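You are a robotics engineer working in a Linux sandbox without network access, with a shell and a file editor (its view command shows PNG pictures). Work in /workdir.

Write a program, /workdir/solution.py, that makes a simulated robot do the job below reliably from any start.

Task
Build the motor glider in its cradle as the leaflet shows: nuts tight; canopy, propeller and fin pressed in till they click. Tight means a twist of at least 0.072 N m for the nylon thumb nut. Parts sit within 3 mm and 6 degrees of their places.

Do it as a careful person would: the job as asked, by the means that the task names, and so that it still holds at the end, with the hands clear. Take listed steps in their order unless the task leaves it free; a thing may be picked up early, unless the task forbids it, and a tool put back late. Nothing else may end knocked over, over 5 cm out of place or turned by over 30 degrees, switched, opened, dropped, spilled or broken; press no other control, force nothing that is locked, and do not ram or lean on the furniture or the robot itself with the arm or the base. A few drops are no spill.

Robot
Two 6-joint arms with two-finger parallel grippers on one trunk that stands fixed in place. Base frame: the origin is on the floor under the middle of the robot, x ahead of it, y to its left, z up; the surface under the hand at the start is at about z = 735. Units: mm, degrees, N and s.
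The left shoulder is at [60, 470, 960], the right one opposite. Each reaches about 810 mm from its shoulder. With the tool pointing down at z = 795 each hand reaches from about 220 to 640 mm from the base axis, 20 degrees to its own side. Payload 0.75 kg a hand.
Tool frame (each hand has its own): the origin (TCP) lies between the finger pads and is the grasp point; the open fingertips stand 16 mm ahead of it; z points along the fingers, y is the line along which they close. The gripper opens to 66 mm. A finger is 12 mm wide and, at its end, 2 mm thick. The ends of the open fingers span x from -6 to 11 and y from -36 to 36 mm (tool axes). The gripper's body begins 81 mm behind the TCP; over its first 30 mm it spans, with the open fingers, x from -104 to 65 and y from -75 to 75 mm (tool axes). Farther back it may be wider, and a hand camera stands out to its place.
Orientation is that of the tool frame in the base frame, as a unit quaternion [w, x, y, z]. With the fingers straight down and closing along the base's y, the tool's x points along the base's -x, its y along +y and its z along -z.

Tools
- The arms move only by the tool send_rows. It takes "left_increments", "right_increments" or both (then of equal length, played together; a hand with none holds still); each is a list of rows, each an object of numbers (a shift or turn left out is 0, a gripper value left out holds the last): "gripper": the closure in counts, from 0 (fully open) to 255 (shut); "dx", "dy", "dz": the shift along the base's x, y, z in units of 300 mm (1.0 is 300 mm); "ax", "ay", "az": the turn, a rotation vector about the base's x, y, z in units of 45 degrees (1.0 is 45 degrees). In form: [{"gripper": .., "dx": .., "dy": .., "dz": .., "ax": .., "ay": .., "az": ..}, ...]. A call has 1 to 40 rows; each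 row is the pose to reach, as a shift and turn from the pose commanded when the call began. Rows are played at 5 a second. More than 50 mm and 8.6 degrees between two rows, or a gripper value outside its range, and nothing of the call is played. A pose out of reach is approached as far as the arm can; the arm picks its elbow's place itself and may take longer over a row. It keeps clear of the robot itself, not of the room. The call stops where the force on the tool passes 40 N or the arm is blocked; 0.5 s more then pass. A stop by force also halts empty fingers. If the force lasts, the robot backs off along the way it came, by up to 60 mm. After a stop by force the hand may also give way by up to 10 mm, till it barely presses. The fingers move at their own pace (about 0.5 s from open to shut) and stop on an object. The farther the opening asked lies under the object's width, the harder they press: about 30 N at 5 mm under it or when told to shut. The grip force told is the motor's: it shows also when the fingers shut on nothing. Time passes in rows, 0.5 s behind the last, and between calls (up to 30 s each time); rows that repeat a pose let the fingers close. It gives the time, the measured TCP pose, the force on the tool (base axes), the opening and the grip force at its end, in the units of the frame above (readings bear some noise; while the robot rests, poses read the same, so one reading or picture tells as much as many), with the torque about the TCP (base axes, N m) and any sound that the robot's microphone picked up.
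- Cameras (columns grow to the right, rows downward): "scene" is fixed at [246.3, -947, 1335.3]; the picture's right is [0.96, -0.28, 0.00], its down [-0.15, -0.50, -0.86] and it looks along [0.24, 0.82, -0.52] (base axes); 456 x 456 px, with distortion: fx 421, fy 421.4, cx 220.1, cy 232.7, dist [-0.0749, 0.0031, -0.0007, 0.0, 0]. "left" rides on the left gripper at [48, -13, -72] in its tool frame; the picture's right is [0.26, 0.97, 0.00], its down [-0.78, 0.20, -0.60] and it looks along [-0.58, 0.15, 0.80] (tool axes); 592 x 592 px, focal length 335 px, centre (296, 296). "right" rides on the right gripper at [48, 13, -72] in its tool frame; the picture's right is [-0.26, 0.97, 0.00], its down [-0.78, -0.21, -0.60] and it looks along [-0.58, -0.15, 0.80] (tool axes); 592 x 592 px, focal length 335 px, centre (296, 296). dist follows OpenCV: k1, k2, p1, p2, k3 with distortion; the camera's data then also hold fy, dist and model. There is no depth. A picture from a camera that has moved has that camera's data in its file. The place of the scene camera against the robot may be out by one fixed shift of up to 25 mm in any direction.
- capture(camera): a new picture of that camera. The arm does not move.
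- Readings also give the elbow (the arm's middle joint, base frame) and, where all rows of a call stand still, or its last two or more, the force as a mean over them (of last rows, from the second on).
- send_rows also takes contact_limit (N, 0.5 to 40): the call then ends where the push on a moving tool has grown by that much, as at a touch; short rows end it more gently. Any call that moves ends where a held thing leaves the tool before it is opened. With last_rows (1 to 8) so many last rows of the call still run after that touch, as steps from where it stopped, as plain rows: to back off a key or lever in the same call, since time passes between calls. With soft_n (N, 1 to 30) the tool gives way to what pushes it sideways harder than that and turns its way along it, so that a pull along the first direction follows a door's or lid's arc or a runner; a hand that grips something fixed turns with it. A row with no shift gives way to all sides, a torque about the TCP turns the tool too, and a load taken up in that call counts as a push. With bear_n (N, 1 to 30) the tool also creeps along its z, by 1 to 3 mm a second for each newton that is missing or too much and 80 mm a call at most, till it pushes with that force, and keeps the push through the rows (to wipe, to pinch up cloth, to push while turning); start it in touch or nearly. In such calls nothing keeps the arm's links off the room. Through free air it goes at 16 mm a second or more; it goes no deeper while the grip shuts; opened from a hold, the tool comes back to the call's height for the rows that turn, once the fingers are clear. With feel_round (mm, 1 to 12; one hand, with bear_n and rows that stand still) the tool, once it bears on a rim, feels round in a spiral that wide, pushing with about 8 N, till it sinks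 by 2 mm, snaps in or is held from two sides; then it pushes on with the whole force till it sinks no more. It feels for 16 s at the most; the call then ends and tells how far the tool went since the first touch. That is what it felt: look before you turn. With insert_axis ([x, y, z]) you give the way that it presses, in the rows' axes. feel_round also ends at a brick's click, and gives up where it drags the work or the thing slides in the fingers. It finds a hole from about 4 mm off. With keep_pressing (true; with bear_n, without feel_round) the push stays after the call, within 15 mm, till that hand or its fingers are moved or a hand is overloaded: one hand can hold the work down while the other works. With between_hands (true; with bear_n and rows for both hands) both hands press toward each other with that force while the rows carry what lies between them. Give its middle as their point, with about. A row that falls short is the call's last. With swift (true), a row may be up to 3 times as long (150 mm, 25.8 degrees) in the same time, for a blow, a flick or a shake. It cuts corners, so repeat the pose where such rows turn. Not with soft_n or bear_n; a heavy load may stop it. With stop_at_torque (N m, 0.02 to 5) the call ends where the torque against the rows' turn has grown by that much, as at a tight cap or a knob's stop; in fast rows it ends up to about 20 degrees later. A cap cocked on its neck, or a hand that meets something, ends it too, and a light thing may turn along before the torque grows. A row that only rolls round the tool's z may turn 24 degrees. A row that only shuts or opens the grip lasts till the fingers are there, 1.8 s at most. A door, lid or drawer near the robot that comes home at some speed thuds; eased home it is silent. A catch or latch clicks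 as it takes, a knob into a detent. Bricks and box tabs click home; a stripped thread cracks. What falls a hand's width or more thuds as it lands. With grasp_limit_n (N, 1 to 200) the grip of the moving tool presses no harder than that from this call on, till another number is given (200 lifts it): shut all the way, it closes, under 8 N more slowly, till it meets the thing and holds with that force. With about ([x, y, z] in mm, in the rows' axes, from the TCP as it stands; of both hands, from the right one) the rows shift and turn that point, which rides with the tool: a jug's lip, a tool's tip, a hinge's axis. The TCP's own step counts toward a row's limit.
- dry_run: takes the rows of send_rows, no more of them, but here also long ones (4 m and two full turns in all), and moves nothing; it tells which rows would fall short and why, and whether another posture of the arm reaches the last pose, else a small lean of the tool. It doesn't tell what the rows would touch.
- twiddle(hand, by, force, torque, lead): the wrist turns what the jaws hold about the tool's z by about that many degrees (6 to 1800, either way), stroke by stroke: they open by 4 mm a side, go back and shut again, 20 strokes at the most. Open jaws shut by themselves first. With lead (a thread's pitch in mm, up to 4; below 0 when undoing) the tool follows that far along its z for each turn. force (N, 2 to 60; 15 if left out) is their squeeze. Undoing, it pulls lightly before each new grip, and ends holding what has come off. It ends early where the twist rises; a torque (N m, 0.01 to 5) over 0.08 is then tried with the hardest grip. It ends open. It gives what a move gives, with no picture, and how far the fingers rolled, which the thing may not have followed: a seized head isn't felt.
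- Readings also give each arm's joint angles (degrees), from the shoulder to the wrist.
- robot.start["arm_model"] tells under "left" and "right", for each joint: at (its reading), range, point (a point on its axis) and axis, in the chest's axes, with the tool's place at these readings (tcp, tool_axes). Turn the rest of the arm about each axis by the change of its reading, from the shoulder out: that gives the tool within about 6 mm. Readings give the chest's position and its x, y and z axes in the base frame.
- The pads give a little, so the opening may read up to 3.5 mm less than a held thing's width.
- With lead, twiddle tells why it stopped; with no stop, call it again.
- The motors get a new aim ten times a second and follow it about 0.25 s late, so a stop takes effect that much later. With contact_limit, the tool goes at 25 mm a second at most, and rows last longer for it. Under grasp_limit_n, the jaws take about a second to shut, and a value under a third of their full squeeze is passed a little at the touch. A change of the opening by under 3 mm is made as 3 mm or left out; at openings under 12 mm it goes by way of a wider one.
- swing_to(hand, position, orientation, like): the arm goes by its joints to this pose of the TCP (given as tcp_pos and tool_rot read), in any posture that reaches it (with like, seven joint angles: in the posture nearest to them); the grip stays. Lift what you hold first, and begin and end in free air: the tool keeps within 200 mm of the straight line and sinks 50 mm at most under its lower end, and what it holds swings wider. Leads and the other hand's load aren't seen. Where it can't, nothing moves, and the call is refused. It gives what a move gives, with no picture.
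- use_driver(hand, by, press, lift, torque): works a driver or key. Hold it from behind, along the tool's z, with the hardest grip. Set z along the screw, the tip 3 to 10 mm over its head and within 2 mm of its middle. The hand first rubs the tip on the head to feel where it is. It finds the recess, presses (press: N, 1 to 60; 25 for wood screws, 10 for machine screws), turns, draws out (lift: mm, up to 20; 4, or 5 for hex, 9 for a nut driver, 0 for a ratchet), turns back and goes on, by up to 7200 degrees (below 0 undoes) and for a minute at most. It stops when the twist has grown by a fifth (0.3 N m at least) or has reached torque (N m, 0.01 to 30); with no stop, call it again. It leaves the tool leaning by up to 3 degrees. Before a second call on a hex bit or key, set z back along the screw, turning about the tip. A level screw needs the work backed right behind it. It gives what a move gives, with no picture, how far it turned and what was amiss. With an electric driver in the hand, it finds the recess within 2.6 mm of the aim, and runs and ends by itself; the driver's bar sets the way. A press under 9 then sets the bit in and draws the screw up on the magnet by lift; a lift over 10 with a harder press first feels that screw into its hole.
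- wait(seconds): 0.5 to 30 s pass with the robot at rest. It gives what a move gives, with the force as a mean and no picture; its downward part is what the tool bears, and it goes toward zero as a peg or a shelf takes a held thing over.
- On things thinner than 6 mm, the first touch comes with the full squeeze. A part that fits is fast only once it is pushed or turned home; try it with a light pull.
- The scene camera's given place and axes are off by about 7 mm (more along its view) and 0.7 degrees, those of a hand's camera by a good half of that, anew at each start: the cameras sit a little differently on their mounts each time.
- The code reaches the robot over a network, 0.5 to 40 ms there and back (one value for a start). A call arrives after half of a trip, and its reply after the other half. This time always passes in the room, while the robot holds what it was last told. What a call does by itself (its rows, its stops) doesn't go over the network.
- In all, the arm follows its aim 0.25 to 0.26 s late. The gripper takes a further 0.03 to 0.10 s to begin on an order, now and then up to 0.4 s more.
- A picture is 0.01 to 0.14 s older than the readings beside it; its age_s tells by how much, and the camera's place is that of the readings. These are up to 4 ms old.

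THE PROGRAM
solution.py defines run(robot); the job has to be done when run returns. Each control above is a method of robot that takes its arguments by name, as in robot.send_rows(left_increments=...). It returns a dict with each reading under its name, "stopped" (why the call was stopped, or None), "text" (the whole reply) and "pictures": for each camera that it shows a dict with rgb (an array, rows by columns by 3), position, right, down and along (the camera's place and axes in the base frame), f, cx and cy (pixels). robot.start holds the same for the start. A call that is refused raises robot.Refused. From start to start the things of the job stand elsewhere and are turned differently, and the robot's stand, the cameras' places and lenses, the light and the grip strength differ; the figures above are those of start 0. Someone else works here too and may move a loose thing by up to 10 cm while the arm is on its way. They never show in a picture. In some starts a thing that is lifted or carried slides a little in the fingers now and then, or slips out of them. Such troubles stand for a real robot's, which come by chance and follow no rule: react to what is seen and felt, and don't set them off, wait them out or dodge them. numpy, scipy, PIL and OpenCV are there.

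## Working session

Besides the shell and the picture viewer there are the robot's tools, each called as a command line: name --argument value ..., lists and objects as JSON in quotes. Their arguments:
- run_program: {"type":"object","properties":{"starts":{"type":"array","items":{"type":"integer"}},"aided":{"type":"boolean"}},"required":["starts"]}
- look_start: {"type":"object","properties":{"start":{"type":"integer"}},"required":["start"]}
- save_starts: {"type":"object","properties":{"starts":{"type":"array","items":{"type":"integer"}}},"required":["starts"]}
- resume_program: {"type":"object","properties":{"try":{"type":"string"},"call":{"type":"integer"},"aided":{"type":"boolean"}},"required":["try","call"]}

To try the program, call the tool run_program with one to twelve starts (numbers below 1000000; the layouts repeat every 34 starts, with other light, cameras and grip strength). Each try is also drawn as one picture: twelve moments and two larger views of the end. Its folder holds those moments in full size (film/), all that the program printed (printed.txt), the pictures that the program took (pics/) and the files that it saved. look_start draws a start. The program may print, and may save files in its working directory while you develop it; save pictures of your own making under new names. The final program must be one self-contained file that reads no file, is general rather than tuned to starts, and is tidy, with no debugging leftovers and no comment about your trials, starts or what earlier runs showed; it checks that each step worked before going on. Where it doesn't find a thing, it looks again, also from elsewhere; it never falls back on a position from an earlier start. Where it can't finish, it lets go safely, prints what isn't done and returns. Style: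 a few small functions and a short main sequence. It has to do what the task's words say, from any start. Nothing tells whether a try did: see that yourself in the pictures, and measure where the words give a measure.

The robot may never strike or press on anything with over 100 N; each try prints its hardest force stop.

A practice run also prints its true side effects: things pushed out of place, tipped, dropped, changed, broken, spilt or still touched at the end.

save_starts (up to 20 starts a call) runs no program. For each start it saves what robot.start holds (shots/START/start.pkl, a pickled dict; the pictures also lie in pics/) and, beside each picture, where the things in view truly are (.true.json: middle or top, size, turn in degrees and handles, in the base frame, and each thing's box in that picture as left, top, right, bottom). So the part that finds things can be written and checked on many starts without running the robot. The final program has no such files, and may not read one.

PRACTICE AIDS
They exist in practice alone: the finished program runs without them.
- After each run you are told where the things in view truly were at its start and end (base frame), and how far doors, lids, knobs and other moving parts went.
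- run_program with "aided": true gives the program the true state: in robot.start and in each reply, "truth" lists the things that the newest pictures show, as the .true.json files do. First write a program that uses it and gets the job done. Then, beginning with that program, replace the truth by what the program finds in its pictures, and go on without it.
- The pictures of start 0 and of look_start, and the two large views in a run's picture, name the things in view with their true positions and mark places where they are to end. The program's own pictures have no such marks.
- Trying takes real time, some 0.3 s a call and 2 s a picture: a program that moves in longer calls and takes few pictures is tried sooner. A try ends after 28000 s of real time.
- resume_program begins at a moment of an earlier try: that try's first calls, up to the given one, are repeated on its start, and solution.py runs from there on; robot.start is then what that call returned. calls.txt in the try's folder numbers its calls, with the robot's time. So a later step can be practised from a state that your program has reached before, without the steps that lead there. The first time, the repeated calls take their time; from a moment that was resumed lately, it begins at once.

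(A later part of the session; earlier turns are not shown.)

```bash
cd /workdir; tail -n 24 src/c_view.py; head -n 20 src/d_arm.py; cat src/e_kit.py src/f_plan.py
```

```text
    def fit_grid(self, doubt):
        """Refines the camera's pose from the grid; returns the weight of that measurement, or None if there is none."""
        pixels, directions = self.grid_lines()
        steep = self.rays(pixels)[:, 2] < -0.3
        pixels, directions, guess = pixels[steep], directions[steep], self.camera
        if len(pixels) < 100:
            return None
        planes = unit(np.cross(self.rays(pixels), self.rays(pixels + directions)))
        axes = (np.abs(planes[:, 1]) < np.abs(planes[:, 0])).astype(int)
        straight = np.abs(planes[np.arange(len(axes)), axes]) < 0.12
        pixels, along = pixels[straight], np.eye(3)[axes[straight]]
        for scale in (8, 5, 3, 2, 1, 1, 0.6, 0.6):
            rays, spots = self.rays(pixels), self.on_level(pixels, 0)
            for i, lines in enumerate(GRID):
                spots[:, i] = np.where(along[:, i], spots[:, i], lines[np.abs(spots[:, i, None] - lines).argmin(1)])
            planes = np.cross(spots - self.camera[:3, 3], along)
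            gain = self.focal / norm((planes @ self.camera[:3, :3])[:, :2], axis=1) / (rays @ self.camera[:3, 2])
            miss = gain * np.sum(planes * rays, 1)
            slopes = gain[:, None] * np.c_[np.cross(rays, along), np.radians(np.cross(rays, planes))]
            weighted = slopes.T / (1 + (miss / scale) ** 2) ** 2 / 4
            self.camera = moved(self.camera, -np.linalg.solve(weighted @ slopes + inv(doubt) / 4, weighted @ miss + inv(doubt) / 4 @ between(guess, self.camera)))
        agree = np.abs(miss) < 1.2
        return weighted @ slopes + inv(doubt) / 4 if agree.sum() > 80 and agree.mean() > 0.6 else None
from c_view import *  #DEV


# ---------------------------------------------------------------- the arms

UPPER_ARM, FOREARM, HAND = np.array([59.55, 0.0, 300.0]), 300.0, 199.8
LOWEST, HIGHEST = np.array([-120, -90, 18, -150, 12, -166]), np.array([120, 66, 160, 150, 120, 166])
STICTION = np.array([0.23, 0.42, 0.3, 0.07, 0.07, 0.07])
STIFFNESS = np.radians([43, 265, 227, 78, 37, 10.4]) * 1000
SCATTER = spread(0.8, 0.8, 0.8, 0.25, 0.25, 0.25)


def tool_for(joints):
    """The tool's pose, from the shoulder."""
    upper = rot(joints[0] * Z) @ rot(joints[1] * Y)
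    fore = upper @ rot(joints[2] * Y)
    hand = fore @ rot(joints[3] * Z) @ rot(joints[4] * Y) @ rot(joints[5] * Z)
    return pose(upper @ UPPER_ARM + FOREARM * fore[:, 2] + HAND * hand[:, 2], hand)


from d_arm import *  #DEV


# ---------------------------------------------------------------- the parts and how to hold them

LEANS = range(-55, 56, 5)
SKEWS = list(itertools.product((0, -15, 15, -30, 30), (0, -12, 12)))
# Ranges of the logarithms of red to green, of green and of blue to green, each less that of the board's mat.
WHITISH = (0.15, -0.7, -0.45), (0.55, 2, -0.1)
HUES = dict(battery=((0.1, -1.2, -3), (0.72, 2, -0.72)), receiver=((0, -3, -0.4), (0.5, -0.45, 0.04)), servo=((-1, -3, 0.06), (0.25, 0.3, 1)),
            canopy=((-0.2, -3, -0.09), (0.24, -0.55, 0.2)), fin=((0.75, -2, -0.45), (2, 0, 0)), nut=((0.54, -1.2, -1.05), (1.15, 0.3, -0.44)),
            propeller=WHITISH, tailplane=WHITISH, wing=WHITISH)


def askew(tools, swing, tilt):
    """Tool poses swung about the upright and tilted sideways; a loose part lines up with the fingers as they shut."""
    result = pose(turn=swing * Z) @ tools @ moved(pose(), (0, 0, 0, tilt, 0, 0), PINCH)
    result[..., :3, 3] += (tools - result)[..., :3, :] @ np.r_[PINCH, 1]
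    return result


def pinches(point, axis, width, leans, cost=0.0):
    """Tool poses in a part's frame that close along an axis on a point, each with the width held and a cost."""
    result = []
    for lean, across in itertools.product(leans, (axis, -axis)):
        along = rot(lean * axis) @ (X if axis[2] else -Z)
        turn = np.c_[np.cross(across, along), across, along]
        result.append((pose(point - turn @ PINCH, turn), width, cost))
    return result


def top_pinches(point, axis, width, cost=0.0):
    """Grips on what a box shows above its pocket; the more the hand leans, the higher its tips have to be."""
    return [grip for lean in LEANS for grip in pinches(point + 3 * abs(np.sin(np.radians(lean))) * Z, axis, width, [lean], cost)]


def middle_pinches(size):
    return [grip for axis, width in zip((X, Y, Z), size) for grip in pinches(size[2] / 2 * Z, axis, width, range(0, 360, 15), 1)]


def box_pinches(size):
    return top_pinches(12.5 * Z, X, size[0]) + top_pinches(12.5 * Z, Y, size[1], 0.3) + middle_pinches(size)


def servo_pinches(horn):
    grips = top_pinches((0, 5, 13), X, 11) + top_pinches((0, 7.5, 13), X, 11, 0.5) + top_pinches(13.5 * Z, Y, 22) + middle_pinches((11, 22, 20))
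    return [(hold, width, cost) for hold, width, cost in grips if horn.distance(apply(hold, hand_cloud(width)[0])).min() > 2.5]


def rests(shape):
    """The poses in which a shape lies on a level top at the origin, the upright one first."""
    planes, result = ConvexHull(shape.points).equations, []
    heights = -(planes[:, :3] @ shape.middle + planes[:, 3])
    for down in (-Z, X, -X, Y, -Y, Z):
        best = np.argmin(heights + 1000 * (planes[:, :3] @ down < 0.95))
        axis = np.cross(planes[best, :3], -Z)
        turn = rot(angle(planes[best, :3], -Z) * (unit(axis) if norm(axis) > 1e-6 else Y))
        result.append(pose(heights[best] * Z - turn @ shape.middle, turn))
    return result


class Part:
    """A piece of the kit. Its seat is in the fuselage's frame; it goes in against its way, and over its depth.

    After that it may have a thread to go down. Twins are the turns that leave it looking the same. Its crown is where a
    fingertip can press it home. Foam gives under the fingers.
    """

    def __init__(self, name, shape, seat, depth, grips, crown=None, twins=1, home=None, way=Z, thread=0, squeeze=200,
                 clicks=False, foam=False, drops=False):
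        self.name, self.shape, self.seat, self.depth, self.way, self.thread, self.clicks = name, shape, pose(seat), depth, way, thread, clicks
        self.grips, self.widths, self.costs = map(np.array, zip(*grips))
        self.twins = np.array([pose(turn=turn * Z) for turn in np.arange(twins) * 360 / twins])
        self.rests, self.cloud = rests(shape), shape.cloud(6)
        self.hue, self.vivid = HUES[name], name in ('battery', 'servo', 'nut')
        self.crown, self.home, self.foam, self.squeeze, self.drops = crown, home, foam, squeeze, drops
        self.frame, self.source, self.lost_at, self.tries = home, home, None, 0
        self.clicked = self.done = self.stuck = self.upset = False

    def lose(self, place, upset=False):
        """Forgets where the part is; if it was upset, it may lie any way up."""
        self.frame, self.lost_at, self.upset = None, place, self.upset or upset

    def shun(self, grip):
        """Makes a grip that has failed, and those like it, less likely to be chosen again."""
        self.costs = self.costs + 2 * (np.einsum('ijk,jk->i', self.grips[:, :3, :3], self.grips[grip, :3, :3]) > 2.93)


def kit():
    """The parts in the leaflet's order."""
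    battery, receiver, servo = Shape([Solid(bevelled(16, 44, 20, 1.5), YELLOW)]), Shape([Solid(bevelled(14, 22, 20, 1.5), DARK)]), servo_shape()
    parts = [Part('battery', battery, (0, 136, 54), 10, box_pinches((16, 44, 20)), 20 * Z, 2),
             Part('receiver', receiver, (0, 96, 54), 10, box_pinches((14, 22, 20)), 20 * Z, 2)]
    parts += [Part('servo', servo, (0, y, 54), 10, servo_pinches(servo.solids[2]), (0, -5, 25.7)) for y in (-39, -71)]
    grips = [grip for y, z in ((0, 6), (-18, 6), (16, 6), (-34, 6), (28, 5), (8, 11), (-25, 11))
             for grip in pinches((0, y, z), X, 42, LEANS, abs(y) / 12 + (z - 6) / 3)]
    parts.append(Part('canopy', canopy_shape(), (0, 123.3, DECK), 16, grips, (0, -5, 25.3), clicks=True))
    parts.append(Part('propeller', propeller_shape(), (0, 200, 56), 12, pinches((0, 17, -1), X, 26, range(-55, -14, 5)),
                      home=pose((2, 370, 21), 8.5 * Y), way=Y, clicks=True))
    grips = pinches(1.3 * Z, Y, 59.3, range(-15, 16, 5)) + pinches(2.4 * Z, Y, 59.3, range(-15, 16, 5), 1)
    parts.append(Part('tailplane', tailplane_shape(), (0, -176, DECK), 4, grips, (6, 0, 5), home=pose((20, -285, 10)), foam=True, squeeze=7, drops=True))
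    parts.append(Part('fin', fin_shape(), (0, -176, 53), 16, pinches((0, -3, 32), X, 5, LEANS), home=pose((100, -385, 0)),
                      clicks=True, foam=True))
    grips = [grip for lean in range(-10, 31, 5) for grip in pinches((0, -33, 3.4 + abs(lean - 9) / 14), X, 32, [lean])]
    parts.append(Part('wing', WING, (0, 28, 80), 20, grips, 9 * Z, home=WING_HOME, foam=True, squeeze=7))
    grips = pinches(7.5 * Z, Y, 15.5, range(-135, 136, 5)) + pinches(6 * Z, Z, 12, range(0, 360, 15), 1)
    return parts + [Part('nut', nut_shape(), (0, y, 89), 7, grips, twins=24, thread=4) for y in STUDS]
from e_kit import *  #DEV


# ---------------------------------------------------------------- planning

Carry = collections.namedtuple('Carry', 'arm grip start take gap end last')


def room(things, points, slack=0.0):
    """The least room between some points and the things."""
    return min(shape.distance(apply(inv(frame), points), np.broadcast_to(slack, len(points))) for shape, frame in things)


def assembled(parts):
    """The fuselage with these parts in their seats."""
    shapes = [FUSELAGE] + [part.shape.at(part.seat) for part in parts]
    return Shape([solid for shape in shapes for solid in shape.solids], [mark for shape in shapes for mark in shape.marks])


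class Bench:
    """The arms and what is known of the things on the table."""

    def __init__(self, robot):
        self.robot, self.sounds = robot, {}
        self.arms = [Arm(robot, side, self.sounds) for side in ('left', 'right')]
        self.parts, self.glider, self.fuselage, self.board_home, self.upset = kit(), FUSELAGE, FUSELAGE_HOME, None, False

    def other(self, arm):
        return self.arms[arm is self.arms[0]]

    def board_place(self):
        return np.mean([arm.board[:3, 3] for arm in self.arms], 0)

    def board_distance(self):
        return self.board_place()[0]

    def set_done(self, part, done):
        part.done = done
        self.glider = assembled([part for part in self.parts if part.done])

    def unsnapped(self):
        """How many of the parts that have clicked in were heard to pop out again."""
        return sum(part.clicked for part in self.parts) - sum(self.sounds.values())

    def things(self, but=None):
        away = [but] + [arm.load for arm in self.arms]
        lying = [(part.shape, part.frame) for part in self.parts if part not in away and not part.done and part.frame is not None]
        return [(STANDS, pose()), (self.glider, self.fuselage)] + lying

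    def obstacles(self, but=None):
        return [(GROUND, pose()), (BEAM, inv(self.arms[0].board))] + self.things(but)

    def landmarks(self):
        """The big things by which the board is known."""
        shapes = [shape.at(frame) for shape, frame in self.things() if shape is self.glider or shape is WING]
        return Shape([solid for shape in shapes for solid in shape.solids], [MAT] + shapes[0].marks[:3])

    def opening(self, part, frame, hold, width, leeway=0):
        """How far the fingers can open to come down round a part that lies at a frame, or None.

        They touch nothing, or graze other things by no more than the leeway.
        """
        things, tool = self.obstacles(part), frame @ hold
        for gap in np.minimum(width + np.array([1.5, 22, 14, 10, 7]), 66):
            (points, slack), wide = hand_cloud(gap), gap > width + 2
            points, lifts = apply(tool, points), (6, 14, 24, 36) if wide else ()
            points, slack = np.vstack([points] + [points[::3] + lift * Z for lift in lifts]), np.r_[slack, np.tile(slack[::3], len(lifts))]
            free = all(room([thing], points, slack) > max(gap - width, 5) / 10 - leeway * (index > 1) for index, thing in enumerate(things))
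            if not wide and not free:
                break
            if wide and free and (part.foam or room([(part.shape, frame)], points) > 2 - leeway / 3):
                return gap
        return None

    def headroom(self, points, but=None):
        """How far some points have to be lifted to be well clear of the things."""
        return next((lift for lift in range(0, 84, 6) if room(self.things(but), points + lift * Z) > 12), 84)

    def way_out(self, arm):
        """The least shift that takes a part just gripped from under whatever overhangs it."""
        points, things = apply(arm.tool, arm.cloud(arm.gap)) + 4 * Z, self.things()
        least = min(room(things, points), 2) - 1
        for shift in sorted(corners(*2 * [np.arange(-42, 43, 6)], [0]), key=norm):
            if all(room(things, points + shift + lift * Z) > 1.5 for lift in range(arm.load.depth + 4, 80, 10)):
                if all(room(things, points + share * shift) > least for share in (0.25, 0.5, 0.75, 1)):
                    return shift
        return np.zeros(3)

    def hold_costs(self, part, frames, way=Z, skew=(0, 0)):
        """How awkward each grip is for each arm with the part at each frame; inf where it is out of reach."""
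        tools = askew(np.asarray(frames)[:, None] @ part.grips, *skew)
        leans = np.degrees(np.arccos(np.clip(-tools[..., 2, 2], -1, 1)))
        fair = leans < np.where(tools[..., 2, 0] > 0, 46, 56)
        costs = np.full((len(frames), len(self.arms), len(part.grips)), np.inf, 'f4')
        for index, arm in enumerate(self.arms):
            strains = [strain(arm.joints_at(pose(way * height) @ tools[fair])) for height in (0, part.depth + 8)]
            costs[:, index][fair] = (leans[fair] / 25) ** 2 + np.maximum(*strains)
        return costs + part.costs + norm(skew) / 3

    def spots(self, part, beyond):
        """Free places for putting a part down, that far from the board's middle line or more, and how crowded each is."""
        half = norm(part.shape.high - part.shape.low) / 2
        places = corners(np.arange(-145, 130, 15), [y for y in range(-420, 421, 30) if abs(y) >= beyond], [0])
        things = self.things(part) + [(assembled(self.parts), self.fuselage)]
        free = np.min([solid.distance(apply(inv(frame), places + lift * Z)) for shape, frame in things for solid in shape.solids
                       for lift in (8, 50, 90)], 0)
        free = np.minimum(np.minimum(free, 70), (BOARD_HALF - np.abs(places[:, :2])).min(1) + 8) - half
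        chosen = []
        for index in np.argsort(-free):
            if free[index] > 6 and all(norm(places[index] - places[other]) > 70 for other in chosen):
                chosen.append(index)
        return places[chosen], 25 / (free[chosen] + 10)

    def stops(self, part, rests, beyond=0):
        """Frames in which a part could be put down, and the costs of holding it there."""
        places, crowded = self.spots(part, beyond)
        frames = np.array([pose(place, turn * Z) @ rest for place in places for turn in range(0, 360, 30) for rest in rests]).reshape(-1, 4, 4)
        return frames, self.hold_costs(part, frames) + np.repeat(crowded, 12 * len(rests))[:, None, None]

    def chain(self, part, takes, goals, stops=None, leeway=0):
        """The cheapest way to one of the goals, with up to two stops: its cost and its first carry, or None.

        Takes are the ways to pick the part up, as (frame, skew) with the costs of each grip; those found blocked are struck out.
        """
        (starts, first), ends = takes, len(goals[0])
        frames, costs = goals if stops is None else map(np.concatenate, zip(goals, stops))
        free = functools.cache(lambda node, grip: self.opening(part, frames[node], part.grips[grip], part.widths[grip]))
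        while True:
            onward, stages = np.where(np.arange(len(frames)) < ends, 0, np.inf), []
            for _ in range(3):
                totals = costs + onward[:, None, None]
                stages.append((totals.argmin(0), costs + totals.min(0)))
                onward = np.minimum(onward, stages[-1][1].min((1, 2)) + 4)
            totals = first + totals.min(0)
            for start, arm, grip in zip(*np.unravel_index(np.argsort(totals, None)[:np.isfinite(totals).sum()], totals.shape)):
                frame, skew = starts[start]
                take = inv(frame) @ askew(frame @ part.grips[grip], *skew)
                if gap := self.opening(part, frame, take, part.widths[grip], leeway):
                    break
                first[start, :, grip] = np.inf
            else:
                return None
            node = stages.pop()[0][arm, grip]
            carry, needs = Carry(self.arms[arm], grip, frame, take, gap, frames[node], node < ends), [(node, grip)]
            while node >= ends:
                targets, finish = stages.pop()
                hold = np.unravel_index(finish[node].argmin(), finish[node].shape)
                needs += [(node, hold[1]), (targets[hold], hold[1])]
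                node = targets[hold]
            blocked = [need for need in needs if not free(*need)]
            if not blocked:
                return totals[start, arm, grip], carry
            for node, grip in blocked:
                costs[node, :, grip] = np.inf

    def takes(self, part, skews=SKEWS):
        frames = part.frame @ part.twins
        return [(frame, skew) for skew in skews for frame in frames], np.concatenate([self.hold_costs(part, frames, Z, skew) for skew in skews])

    def seats(self, part):
        frames = self.fuselage @ part.seat @ part.twins
        return frames, 2 * self.hold_costs(part, frames, part.way)

    def plan(self, part, aside=False, leeway=0):
        """The next carry toward a part's seat or to a place aside, by way of free places where that is much easier, or None."""
        takes, goals = self.takes(part), self.stops(part, part.rests[:1], 270) if aside else self.seats(part)
        best = self.chain(part, takes, goals, None, leeway)
        for rests, fair in ((part.rests[:1], 8), (part.rests[:3], 1000)):
            if best is None or (best[0] > fair and part.home is None):
                best = self.chain(part, takes, goals, self.stops(part, rests), leeway)

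    def stays_in_reach(self, part):
        """Whether a part will still be easy to take when the parts before it have been built in."""
        glider, self.glider = self.glider, assembled(self.parts[:self.parts.index(part)])
        best = self.chain(part, self.takes(part, SKEWS[:1]), self.seats(part))
        self.glider = glider
        return best is not None and best[0] < 9

    def route(self, arm, goal, gap):
        """Joint angles that lead to the goal's, over whatever is in the way."""
        points = arm.cloud(gap)

        def clearance(joints):
            return room(self.obstacles(), apply(arm.tool_at(joints), points))

        needed = min(20, clearance(arm.joints) - 1, clearance(goal) - 1)
        for lift in (0, 4, 8, 14, 22, 32):
            up = np.array([0, -lift, 0, 0, 0, 0])
            path = [arm.joints + up, goal + up, goal] if lift else [goal]
            over = subdivided([arm.joints + up, goal + up], 15, 6)
            if all(clearance(joints) > (20 if lift else needed) for joints in over):
                break
        return path

    def travel(self, arm, goal, gap=None):
        """Takes a hand to a pose in free air; the other hand makes way first."""
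        other = self.other(arm)
        if other.aim is None and min(norm((other.tool - tool)[:2, 3]) for tool in np.linspace(arm.tool, goal, 6)) < 400:
            self.park(other)
        joints = np.clip(arm.joints_at(goal), LOWEST - 4, HIGHEST + 4)
        arm.follow(self.route(arm, joints, arm.gap if gap is None else max(gap, arm.gap)), gap)

    def park(self, *arms):
        for arm in arms:
            if not arm.parked:
                arm.follow(self.route(arm, arm.rest, 66), 66 if arm.load is None else None)
```

```bash
cd /workdir; cat src/g_find.py
```

```text
from f_plan import *  #DEV


# ---------------------------------------------------------------- finding and measuring

CELLS = corners(np.arange(-225, 351, 25), np.arange(-550, 551, 25), [3])
OPEN_HAND = fingers(66)
SQUARES = 49.5 * np.array([0 * X, X, -X, Y, -Y])
Hint = collections.namedtuple('Hint', 'score frame sure part spot')


def screens(bench, arm, but=None):
    """What may hide a part from an arm's camera."""
    held = [] if arm.load in (None, but) else [(arm.load.shape, arm.tool @ arm.hold)]
    return bench.things(but) + [arm.hand] + held


def looking_at(arm, target, distance, azimuth, elevation):
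    """The tool's pose with its camera that far from a target, looking down on it."""
    turn = rot(azimuth * Z) @ rot((elevation + 127) * Y)
    return pose(target - distance * rot(azimuth * Z) @ rot(elevation * Y) @ X - turn @ arm.mount[:3, 3], turn)


def find_bearings(bench, arm, count):
    """Looks at the board from several sides until the arm knows where it stands, and on which of the grid's squares."""
    side, landmarks, votes = np.array([1, 1 if arm.side == 'left' else -1, 1]), bench.landmarks(), []
    for target, azimuth, elevation, gap in 2 * [((-20, 120, 0), -45, 60, 66), ((0, 300, 0), 15, 70, 30), ((20, 330, 0), -10, 50, 66),
                                                ((-60, 40, 0), -60, 70, 66), ((-80, 250, 0), -25, 75, 66)]:
        bench.travel(arm, looking_at(arm, side * target, 300, side[1] * azimuth, elevation), gap if arm.mount_quality else 66)
        picture = arm.capture()
        arm.find_fingers(picture)
        view = arm.look(picture, landmarks)
        if arm.located:
            votes.append([view.fit(landmarks, pose(shift), spread(1, 1, 0.1, 0.1, 0.1, 0.1), [arm.hand], (4, 2))[2] for shift in SQUARES])
            note('squares', votes[-1])  #DEV
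        if len(votes) >= count:
            best, second = np.argsort(np.sum(votes, 0))[:-3:-1]
            if best == 0 and np.sum(votes, 0)[best] > np.sum(votes, 0)[second] + 30:
                return
            if best != 0:
                arm.board_moved(SQUARES[best], 0.1)
                votes = []
    raise Trouble('the board is not found')


def wake(bench):
    """Calibrates both arms on the board, and notes where it stands."""
    for arm in bench.arms:
        picture = bench.robot.start['pictures'][arm.side]
        arm.find_fingers(picture)
        arm.look(picture, bench.landmarks())
    for arm in bench.arms:
        find_bearings(bench, arm, 3)
    bench.board_home = bench.board_place()


def in_sight(bench, view, tool, points):
    """Which points a hand's camera would see past the fingers, the stands and the glider."""
    pixels, away = view.project(points), norm(points - view.camera[:3, 3], axis=1)
    seen = view.inside(pixels, 35) & (away < 420)
    for shape, frame in bench.things()[:2] + [(OPEN_HAND, tool)]:
        seen[seen] = view.depths(pixels[seen], shape, frame).min(0) > away[seen] - 12
    return seen


def outlooks(bench):
    """Poses from which a hand can look round, each with the cells that its camera has in plain sight."""
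    result = []
    for arm, waist, far, lean, roll in itertools.product(bench.arms, range(-60, 61, 15), range(300, 651, 70), (-30, -10, 10), (-60, 0, 60)):
        tool = arm.ends(arm.errors)[0] @ pose(turn=waist * Z) @ pose((far, 0, -20), (180 - lean) * Y) @ pose(turn=roll * Z)
        if -170 < tool[0, 3] < 230 and abs(tool[1, 3]) < 470 and strain(arm.joints_at(tool)) < 2:
            result.append((arm, tool, in_sight(bench, View.planned(tool @ arm.mount), tool, CELLS)))
    return result


def overhang(points):
    """How far points lie beyond the board's edge."""
    return (np.abs(points[..., :2]) - BOARD_HALF).max(-1)


def propped(part, frame):
    """A part that lies level across the board's edge, tipped over it until it meets the table."""
    middle, points = apply(frame, part.shape.middle), apply(frame, part.shape.points)
    axis = np.argmax(np.abs(middle[:2]) - BOARD_HALF)
    out = np.sign(middle[axis]) * np.eye(3)[axis]
    beyond = (points[points[:, 2] < 3] @ out).max() - BOARD_HALF[axis]
    return moved(frame, np.r_[0, 0, 0, np.degrees(np.arcsin(BOARD_THICKNESS / max(beyond, 19))) * np.cross(Z, out)], BOARD_HALF[axis] * out)


def ways_to_lie(bench, part, view, pixel):
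    """Groups of frames in which a part could rest behind a pixel: on the board, the table, their edge or something else."""
    away = min(view.depths(pixel[None], *thing).min() for thing in bench.things(part)[1:])
    tops = [(view.camera[:3, 3] + away * view.rays(pixel[None])[0])[2]] if away < np.inf else []
    for level, rest in itertools.product([0, -BOARD_THICKNESS / 2, -BOARD_THICKNESS] + tops, part.rests):
        middle = view.on_level(pixel, level + apply(rest, part.shape.middle)[2])[0]
        frames = [pose((*middle[:2], level), turn * Z) @ rest for turn in range(0, 360, 15)]
        inmost = [overhang(apply(frame, part.shape.points)).min() for frame in frames]
        if level == -BOARD_THICKNESS:
            yield [frame for frame, reach in zip(frames, inmost) if reach > -6]
        elif level == -BOARD_THICKNESS / 2:
            frames = [propped(part, pose(-level * Z) @ frame) for frame, reach in zip(frames, inmost) if reach < 0 and overhang(middle) > -4]
            yield [frame for frame in frames if apply(frame, part.shape.points)[:, 2].min() < 1 - BOARD_THICKNESS]
        elif overhang(middle) < 5:
            yield frames


def play(part, frame):
    """How far a resting part may be from where it is thought to be."""
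    flat = min(angle(frame[2, :3], rest[2, :3]) for rest in part.rests) < 2 and apply(frame, part.shape.points)[:, 2].min() < 1.5
    return spread(4, 4, 0.2, 0.3, 0.3, 8) if flat and frame is not part.home else spread(4, 4, 1, 3, 3, 8)


def likelihood(part, frame):
    """A bonus for standing upright, or for having toppled away from the board."""
    middle = apply(frame, part.shape.middle)
    outward = unit(np.sign(middle[:2]) * np.maximum(np.abs(middle[:2]) - BOARD_HALF + 30, 0))
    steady = frame[2, 2] > 0.999 and overhang(middle) < -8
    return 0.04 * frame[2, 2] + 0.03 * frame[:2, 2] @ outward + (0.05 if part.upset else 0.15) * steady


def sightings(bench, arm, view, part):
    """The patches of a view that have a part's colour and about its size, each with where it lies."""
    logs, body, others = np.log(view.rgb + 8) - arm.mat_colour, part.shape.solids[0], screens(bench, arm, part)
    hidden, sides, pulled = view.cover(others), np.ptp(body.points, axis=0), bench.board_home[0] - bench.board_distance()
    built_in = [(other.shape, bench.fuselage @ other.seat) for other in bench.parts if other.done]
    blocked = view.cover([thing for thing in others + built_in if thing[0].solids[0].tint not in (None, PALE)]) if part.vivid else hidden
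    for hull in view.patches(logs @ np.array(body.tint, 'f4'), blocked, 17 if part.name == 'servo' else 3):
        patch = Patch(hull, hidden)
        spot, colour = view.on_level(patch.centre, 8)[0], np.median(logs[tuple((np.argwhere(patch.mask) + patch.corner[::-1]).T)], 0)
        colour[::2] -= colour[1]
        area = patch.mask.sum() * (apply(inv(view.camera), spot)[2] / view.focal) ** 2 / sides.prod()
        on_table = overhang(spot) < 12 or (-185 < spot[0] - pulled < 310 and abs(spot[1]) < 600)
        if on_table and 0.25 / sides.max() < area < 3 * norm(1 / sides) and np.all((colour > part.hue[0]) & (colour < part.hue[1])):
            yield patch, spot


def recognise(bench, arm, view, part, patch, earlier=()):
    """How well a patch is explained by a part, in this view and earlier ones; the best frame for it; and whether that is certain."""
    body, others, found = part.shape.solids[0], screens(bench, arm, part), [(0, None, False)]

    def aligned(frame):
        for _ in range(2):
            overlap, _, off = patch.match(view.project(apply(frame, body.points)))
            frame = pose(np.subtract(*view.on_level(patch.centre - [off, 0 * off], apply(frame, body.middle)[2]))) @ frame
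        return overlap + likelihood(part, frame), frame

    tries = [entry for frames in ways_to_lie(bench, part, view, patch.centre)
             for entry in sorted(map(aligned, frames), key=lambda entry: -entry[0])[:4 // len(part.twins) or 1]]
    for _, guess in [entry for entry in sorted(tries, key=lambda entry: -entry[0])[:20] if entry[0] > 0.6]:
        middle = apply(guess, part.shape.middle)
        frame, _, agree, expected = view.fit(part.shape, guess, play(part, guess), others, (6, 3, 2), middle)
        overlap, shown, _ = patch.match(view.project(apply(frame, body.points)))
        if overlap > 0.6 and agree > max(9, 0.4 * expected) and room(bench.obstacles(part), apply(frame, part.cloud)) > -4:
            checks = [other.fit(part.shape, frame, spread(0.4, 0.4, 0.1, 0.1, 0.1, 0.5), bench.things(part) + [other.hand], (3, 2), middle)[2:]
                      for other in earlier if other.inside(other.project(middle), 0) and angle(middle - other.camera[:3, 3], middle - view.camera[:3, 3]) > 10]
            agreed, checked = np.sum([(0, 0)] + checks, 0)
            share, near = (agree + agreed) / (expected + checked + 5), norm(middle - view.camera[:3, 3]) < 150 + 2 * body.radius
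            sure = shown > 0.75 and overlap > 0.65 and (agree > 0.7 * expected and near or share > 0.65 and agreed > 15)
            note('try', part.name, middle, frame[2, :3], overlap, shown, agree, expected, agreed, checked)  #DEV
            found.append((0.5 * overlap + share + likelihood(part, frame), frame, sure))
    return max(found, key=lambda entry: entry[0])


def spot_parts(bench, arm, view, earlier, hints):
    """Looks in a view for the parts whose places are not known, the bigger ones first, and adds what it sees to the hints.

    Once a part is certain to be at a spot, the best reading of that spot tells how it lies.
    """
    passed = set()
    for part in sorted(bench.parts, key=lambda part: -np.prod(part.shape.high - part.shape.low)):
        usual = [part.home] * (part.home is not None) + [bench.fuselage @ part.seat] * (part.lost_at is not None)
        if part.frame is not None or part.name in passed or any(measure(bench, arm, view, part, guess) for guess in usual):
            continue
        found = [Hint(*recognise(bench, arm, view, part, patch, earlier), part, spot) for patch, spot in sightings(bench, arm, view, part)]
        hints += found
        [note('hint', part.name, hint.score, apply(hint.frame, part.shape.middle), hint.frame[2, :3], hint.sure) for hint in found if hint.score]  #DEV
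        if sure := max((hint for hint in found if hint.sure), key=lambda hint: hint.score, default=None):
            same = [hint for hint in hints if hint.score and hint.part.name == part.name and norm(apply(hint.frame - sure.frame, part.shape.middle)) < 12]
            part.frame = max(same, key=lambda hint: hint.score + 0.05 * (hint is sure)).frame
            note('spotted', part.name, sure.score, apply(part.frame, part.shape.middle), part.frame[2, :3])  #DEV
        else:
            passed.add(part.name)


def vantage(bench, part, spot, earlier):
    """An arm and a pose for a close look at a spot, from another side than the earlier views."""
    radius, choices = part.shape.solids[0].radius, []
    around = np.r_[ring(min(radius, 50) + 6, *spot, 8), 4 * [spot]]
    for arm, azimuth, elevation, more in itertools.product(bench.arms, range(-120, 121, 30), (45, 58, 72, 86, 100), (0, 50, 110)):
        tool = looking_at(arm, spot, 135 + 2 * min(radius, 80) + more, azimuth, elevation)
        fresh = min([25] + [angle(spot - view.camera[:3, 3], spot - apply(tool, arm.mount[:3, 3])) for view in earlier])
        choices.append((strain(arm.joints_at(tool)) + more / 25 + abs(elevation - 58) / 20 - fresh / 8, arm, tool))
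    rated = []
    for cost, arm, tool in sorted(choices, key=lambda choice: choice[0])[:40]:
        if cost < np.inf and room(bench.obstacles(), apply(tool, hand_cloud(66)[0])) > 20 and apply(tool, PINCH)[2] > 50:
            view = View.planned(tool @ arm.mount)
            rated.append((cost + 0.7 * np.sum(~in_sight(bench, view, tool, around)), arm, tool))
    return min(rated, key=lambda choice: choice[0])[1:] if rated else None


def search(bench, wanted):
    """Looks round until these parts are found, first near where they were last, and takes a close look at whatever may be one."""
    hope, wanted = np.where(overhang(CELLS) < 40, 1.0, 0.2), [part for part in wanted if part.frame is None]
    if not wanted:
        return
    for part in wanted:
        if part.lost_at is not None:
            hope += 20 * (norm((CELLS - part.lost_at)[:, :2], axis=1) < 120)
    choices, views, hints, tried, surveys = outlooks(bench), [], [], [], 0
    while any(part.frame is None for part in wanted):
        if len(views) == 36:
            raise Trouble(f"not found: {', '.join(part.name for part in wanted if part.frame is None)}")
        missing, lying = [part.name for part in wanted if part.frame is None], bench.things()[2:]
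        rated = [(score - 0.6 * sum(name == part.name and norm(spot - old) < 30 for name, old in tried), part, spot)
                 for score, _, _, part, spot in hints if part.name in missing and (not lying or room(lying, spot[None]) > 3)]
        score, part, spot = max(rated, key=lambda hint: hint[0], default=(-1, None, None))
        if score > max(1.55 - 0.3 * surveys, 0.72):
            tried.append((part.name, spot))
            place = vantage(bench, part, spot, views)
        else:
            hinted = sum(norm(CELLS - spot, axis=1) < 30 for _, _, spot in rated) > 0
            arm, tool, seen = choices.pop(np.argmax([hope * (1 + 5 * hinted) @ seen for _, _, seen in choices]))
            place, hope, surveys = (arm, tool), hope * np.where(seen, 0.1, 1), surveys + 1
        if place:
            bench.travel(*place, 66)
            views.append(place[0].look())
            spot_parts(bench, place[0], views[-1], views[:-1], hints)


def measure(bench, arm, view, part, guess):
    """Refines where a resting part is from a guess; tells whether it is there."""
    middle, others = apply(guess, part.shape.middle), screens(bench, arm, part)
    fits = [view.fit(part.shape, guess, play(part, guess), others, (12, 6, 3, 2), middle)]
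    if quality(fits[0]) < 0.75:
        turns = [turn * (guess[:3, 1] if part.home is not None else Z) for turn in range(-16, 17, 4)]
        start = view.seek(part.shape, [moved(guess, np.r_[0, 0, 0, turn], middle) for turn in turns], corners(*2 * [np.arange(-12, 13, 1.5)], [0]))
        fits.append(view.fit(part.shape, start, play(part, guess), others, (6, 3, 2), middle))
    frame, _, agree, expected = max(fits, key=quality)
    note('measure', part.name, [fit[2:] for fit in fits], between(guess, frame, middle))  #DEV
    if agree > max(15, 0.52 * expected):
        part.frame = frame
        return True
    return False


def squashed(arm):
    """The shape of the held part; foam is narrower in the grip."""
    if not arm.load.foam:
        return arm.load.shape
    return arm.load.shape.at(np.diag([*(1 + (min((arm.gap + 1) / arm.width, 1) - 1) * arm.hold[1, :3].round() ** 2), 1]))


def measure_load(bench, arm, view, doubt, turns=((0, 0, 0),)):
    """Refines how a part sits in the fingers, in which it may have made one of some turns; searches farther where it has slipped."""
    tool, part, shape = arm.tool, arm.load, squashed(arm)
    pinch, others = apply(tool, PINCH), screens(bench, arm, part)
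    guesses = [tool @ moved(arm.hold, np.r_[0, 0, 0, turn], PINCH) for turn in turns]
    fits = [max((view.fit(shape, guess, turned(doubt, tool), others, (10, 5, 3, 2), pinch) for guess in guesses), key=quality)]
    arm.hold = inv(tool) @ (guesses[0] if len(turns) == 1 else fits[0][0])
    if quality(fits[0]) < 0.75:
        frames = [tool @ moved(arm.hold, np.r_[0, 0, 0, turn * Y], PINCH) for turn in range(-24, 25, 4)]
        start = view.seek(shape, frames, corners(np.arange(-9, 10, 1.5), [0], np.arange(-6, 10, 1.5)) @ tool[:3, :3].T)
        fits.append(view.fit(shape, start, turned(spread(2, 1, 2, 2, 4, 2), tool), others, (8, 5, 3, 2), pinch))
    frame, _, agree, expected = fits[-1] if quality(fits[-1]) > max(0.6, quality(fits[0]) + 0.15) else fits[0]
    note('load', part.name, [fit[2:] for fit in fits], between(arm.hold, inv(tool) @ frame, PINCH))  #DEV
    if agree > max(12, 0.45 * expected):
        arm.hold = inv(tool) @ frame


def measure_glider(bench, arm, view, point, slid, sunk):
    """Refines where the glider lies; it has a little play in its cradle, slides along it and gives under a push."""
    others, shifts = [thing for thing in screens(bench, arm) if thing[0] is not bench.glider], np.arange(-12, 12.1, 0.5)
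    guess, doubt = moved(FUSELAGE_HOME, bench.fuselage[1, 3] * Y), spread(0.7, 0.6, sunk, sunk / 4, 0.7, 0.2)

    def oddness(shift):
        return np.minimum((shift / slid) ** 2, 10)

    shift = shifts[np.argmax(view.slide(bench.glider, guess, others, shifts) - oddness(shifts))]
    fits = [view.fit(bench.glider, moved(guess, along * Y), doubt, others, (10, 5, 3, 2), point) for along in {0, shift * (abs(shift) > 1)}]
    if max(map(quality, fits)) < 0.65:
        frames = [moved(FUSELAGE_HOME, (0, 0, 0, 0, 0, turn)) for turn in (0, -1.5, 1.5)]
        start = view.seek(bench.glider, frames, corners(np.arange(-3, 3.1), np.arange(-4, 20), np.arange(-2, 2.1)))
        far = view.fit(bench.glider, start, doubt + spread(1, 3, 1, 0.3, 1, 0.5), others, (6, 3, 2), point)
        fits += [far] if quality(far) > max(map(quality, fits)) + 0.15 else []
    frame, _, agree, expected = max(fits, key=lambda fit: fit[2] - oddness(fit[0][1, 3] - guess[1, 3]))
    note('glider', [fit[2:] for fit in fits], between(FUSELAGE_HOME, frame, point))  #DEV
    if agree > max(20, 0.5 * expected):
        bench.fuselage = frame


def measure_seated(bench, arm, part):
    """Measures a part that has been let go at its seat; tells whether it is seen there."""
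    view, middle = arm.look(), apply(part.frame, part.shape.middle)
    measure_glider(bench, arm, view, middle, 1.5, 0.3)
    seat, others = bench.fuselage @ part.seat, screens(bench, arm, part)
    guesses = [part.frame] + [pose(height * part.way) @ seat for height in (0, part.depth / 2, part.depth)]
    snug = view.fit(part.shape, seat, spread(0.5, 0.5, 0.4, 1, 1, 1), others, (10, 5, 3, 2), middle)
    loose = max((view.fit(part.shape, guess, spread(2, 2, 2, 5, 5, 5), others, (12, 6, 3, 2), middle) for guess in guesses), key=quality)
    frame, _, agree, expected = loose if quality(loose) > quality(snug) + 0.08 else snug
    note('seated', part.name, snug[2:], loose[2:], between(seat, frame, middle))  #DEV
    if agree > max(12, 0.55 * expected):
        part.frame = frame
        return True
    return False


def inspect(bench, part, arm=None):
    """Finds out how a part lies at its seat, from where the arm is or else from other sides."""
    spot, views = apply(part.frame, part.shape.middle), []
    if arm and measure_seated(bench, arm, part):
        return
    for attempt in range(2):
        if place := vantage(bench, part, spot, views):
            bench.travel(*place, 66)
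            if measure_seated(bench, place[0], part):
                return
            views.append(View.planned(place[1] @ place[0].mount))
    part.lose(spot)
    raise Trouble(f'the {part.name} is not seen in its seat')


def misfit(bench, part):
    """How far a part is out of its seat, beside it and turned from it."""
    if part.frame is None:
        return np.full(3, np.inf)
    seat = bench.fuselage @ part.seat
    miss = min((between(seat, part.frame @ twin, apply(seat, part.shape.middle)) for twin in part.twins), key=lambda miss: norm(miss[3:]))
    out = miss[:3] @ part.way
    return np.array([out, norm(miss[:3] - out * part.way), norm(miss[3:5] if len(part.twins) > 2 else miss[3:])])


def entered(bench, part):
    """Whether a part is at least part way in its seat."""
    return np.all(misfit(bench, part) < (part.thread + max(part.depth - 3, 2), 2.5, 8 + 2 * part.thread))


def is_flush(bench, part):
    return bool(np.all(misfit(bench, part) < (1.5, 2.2, 5)))


def is_home(bench, part):
    return part.clicked if part.clicks else is_flush(bench, part)
```

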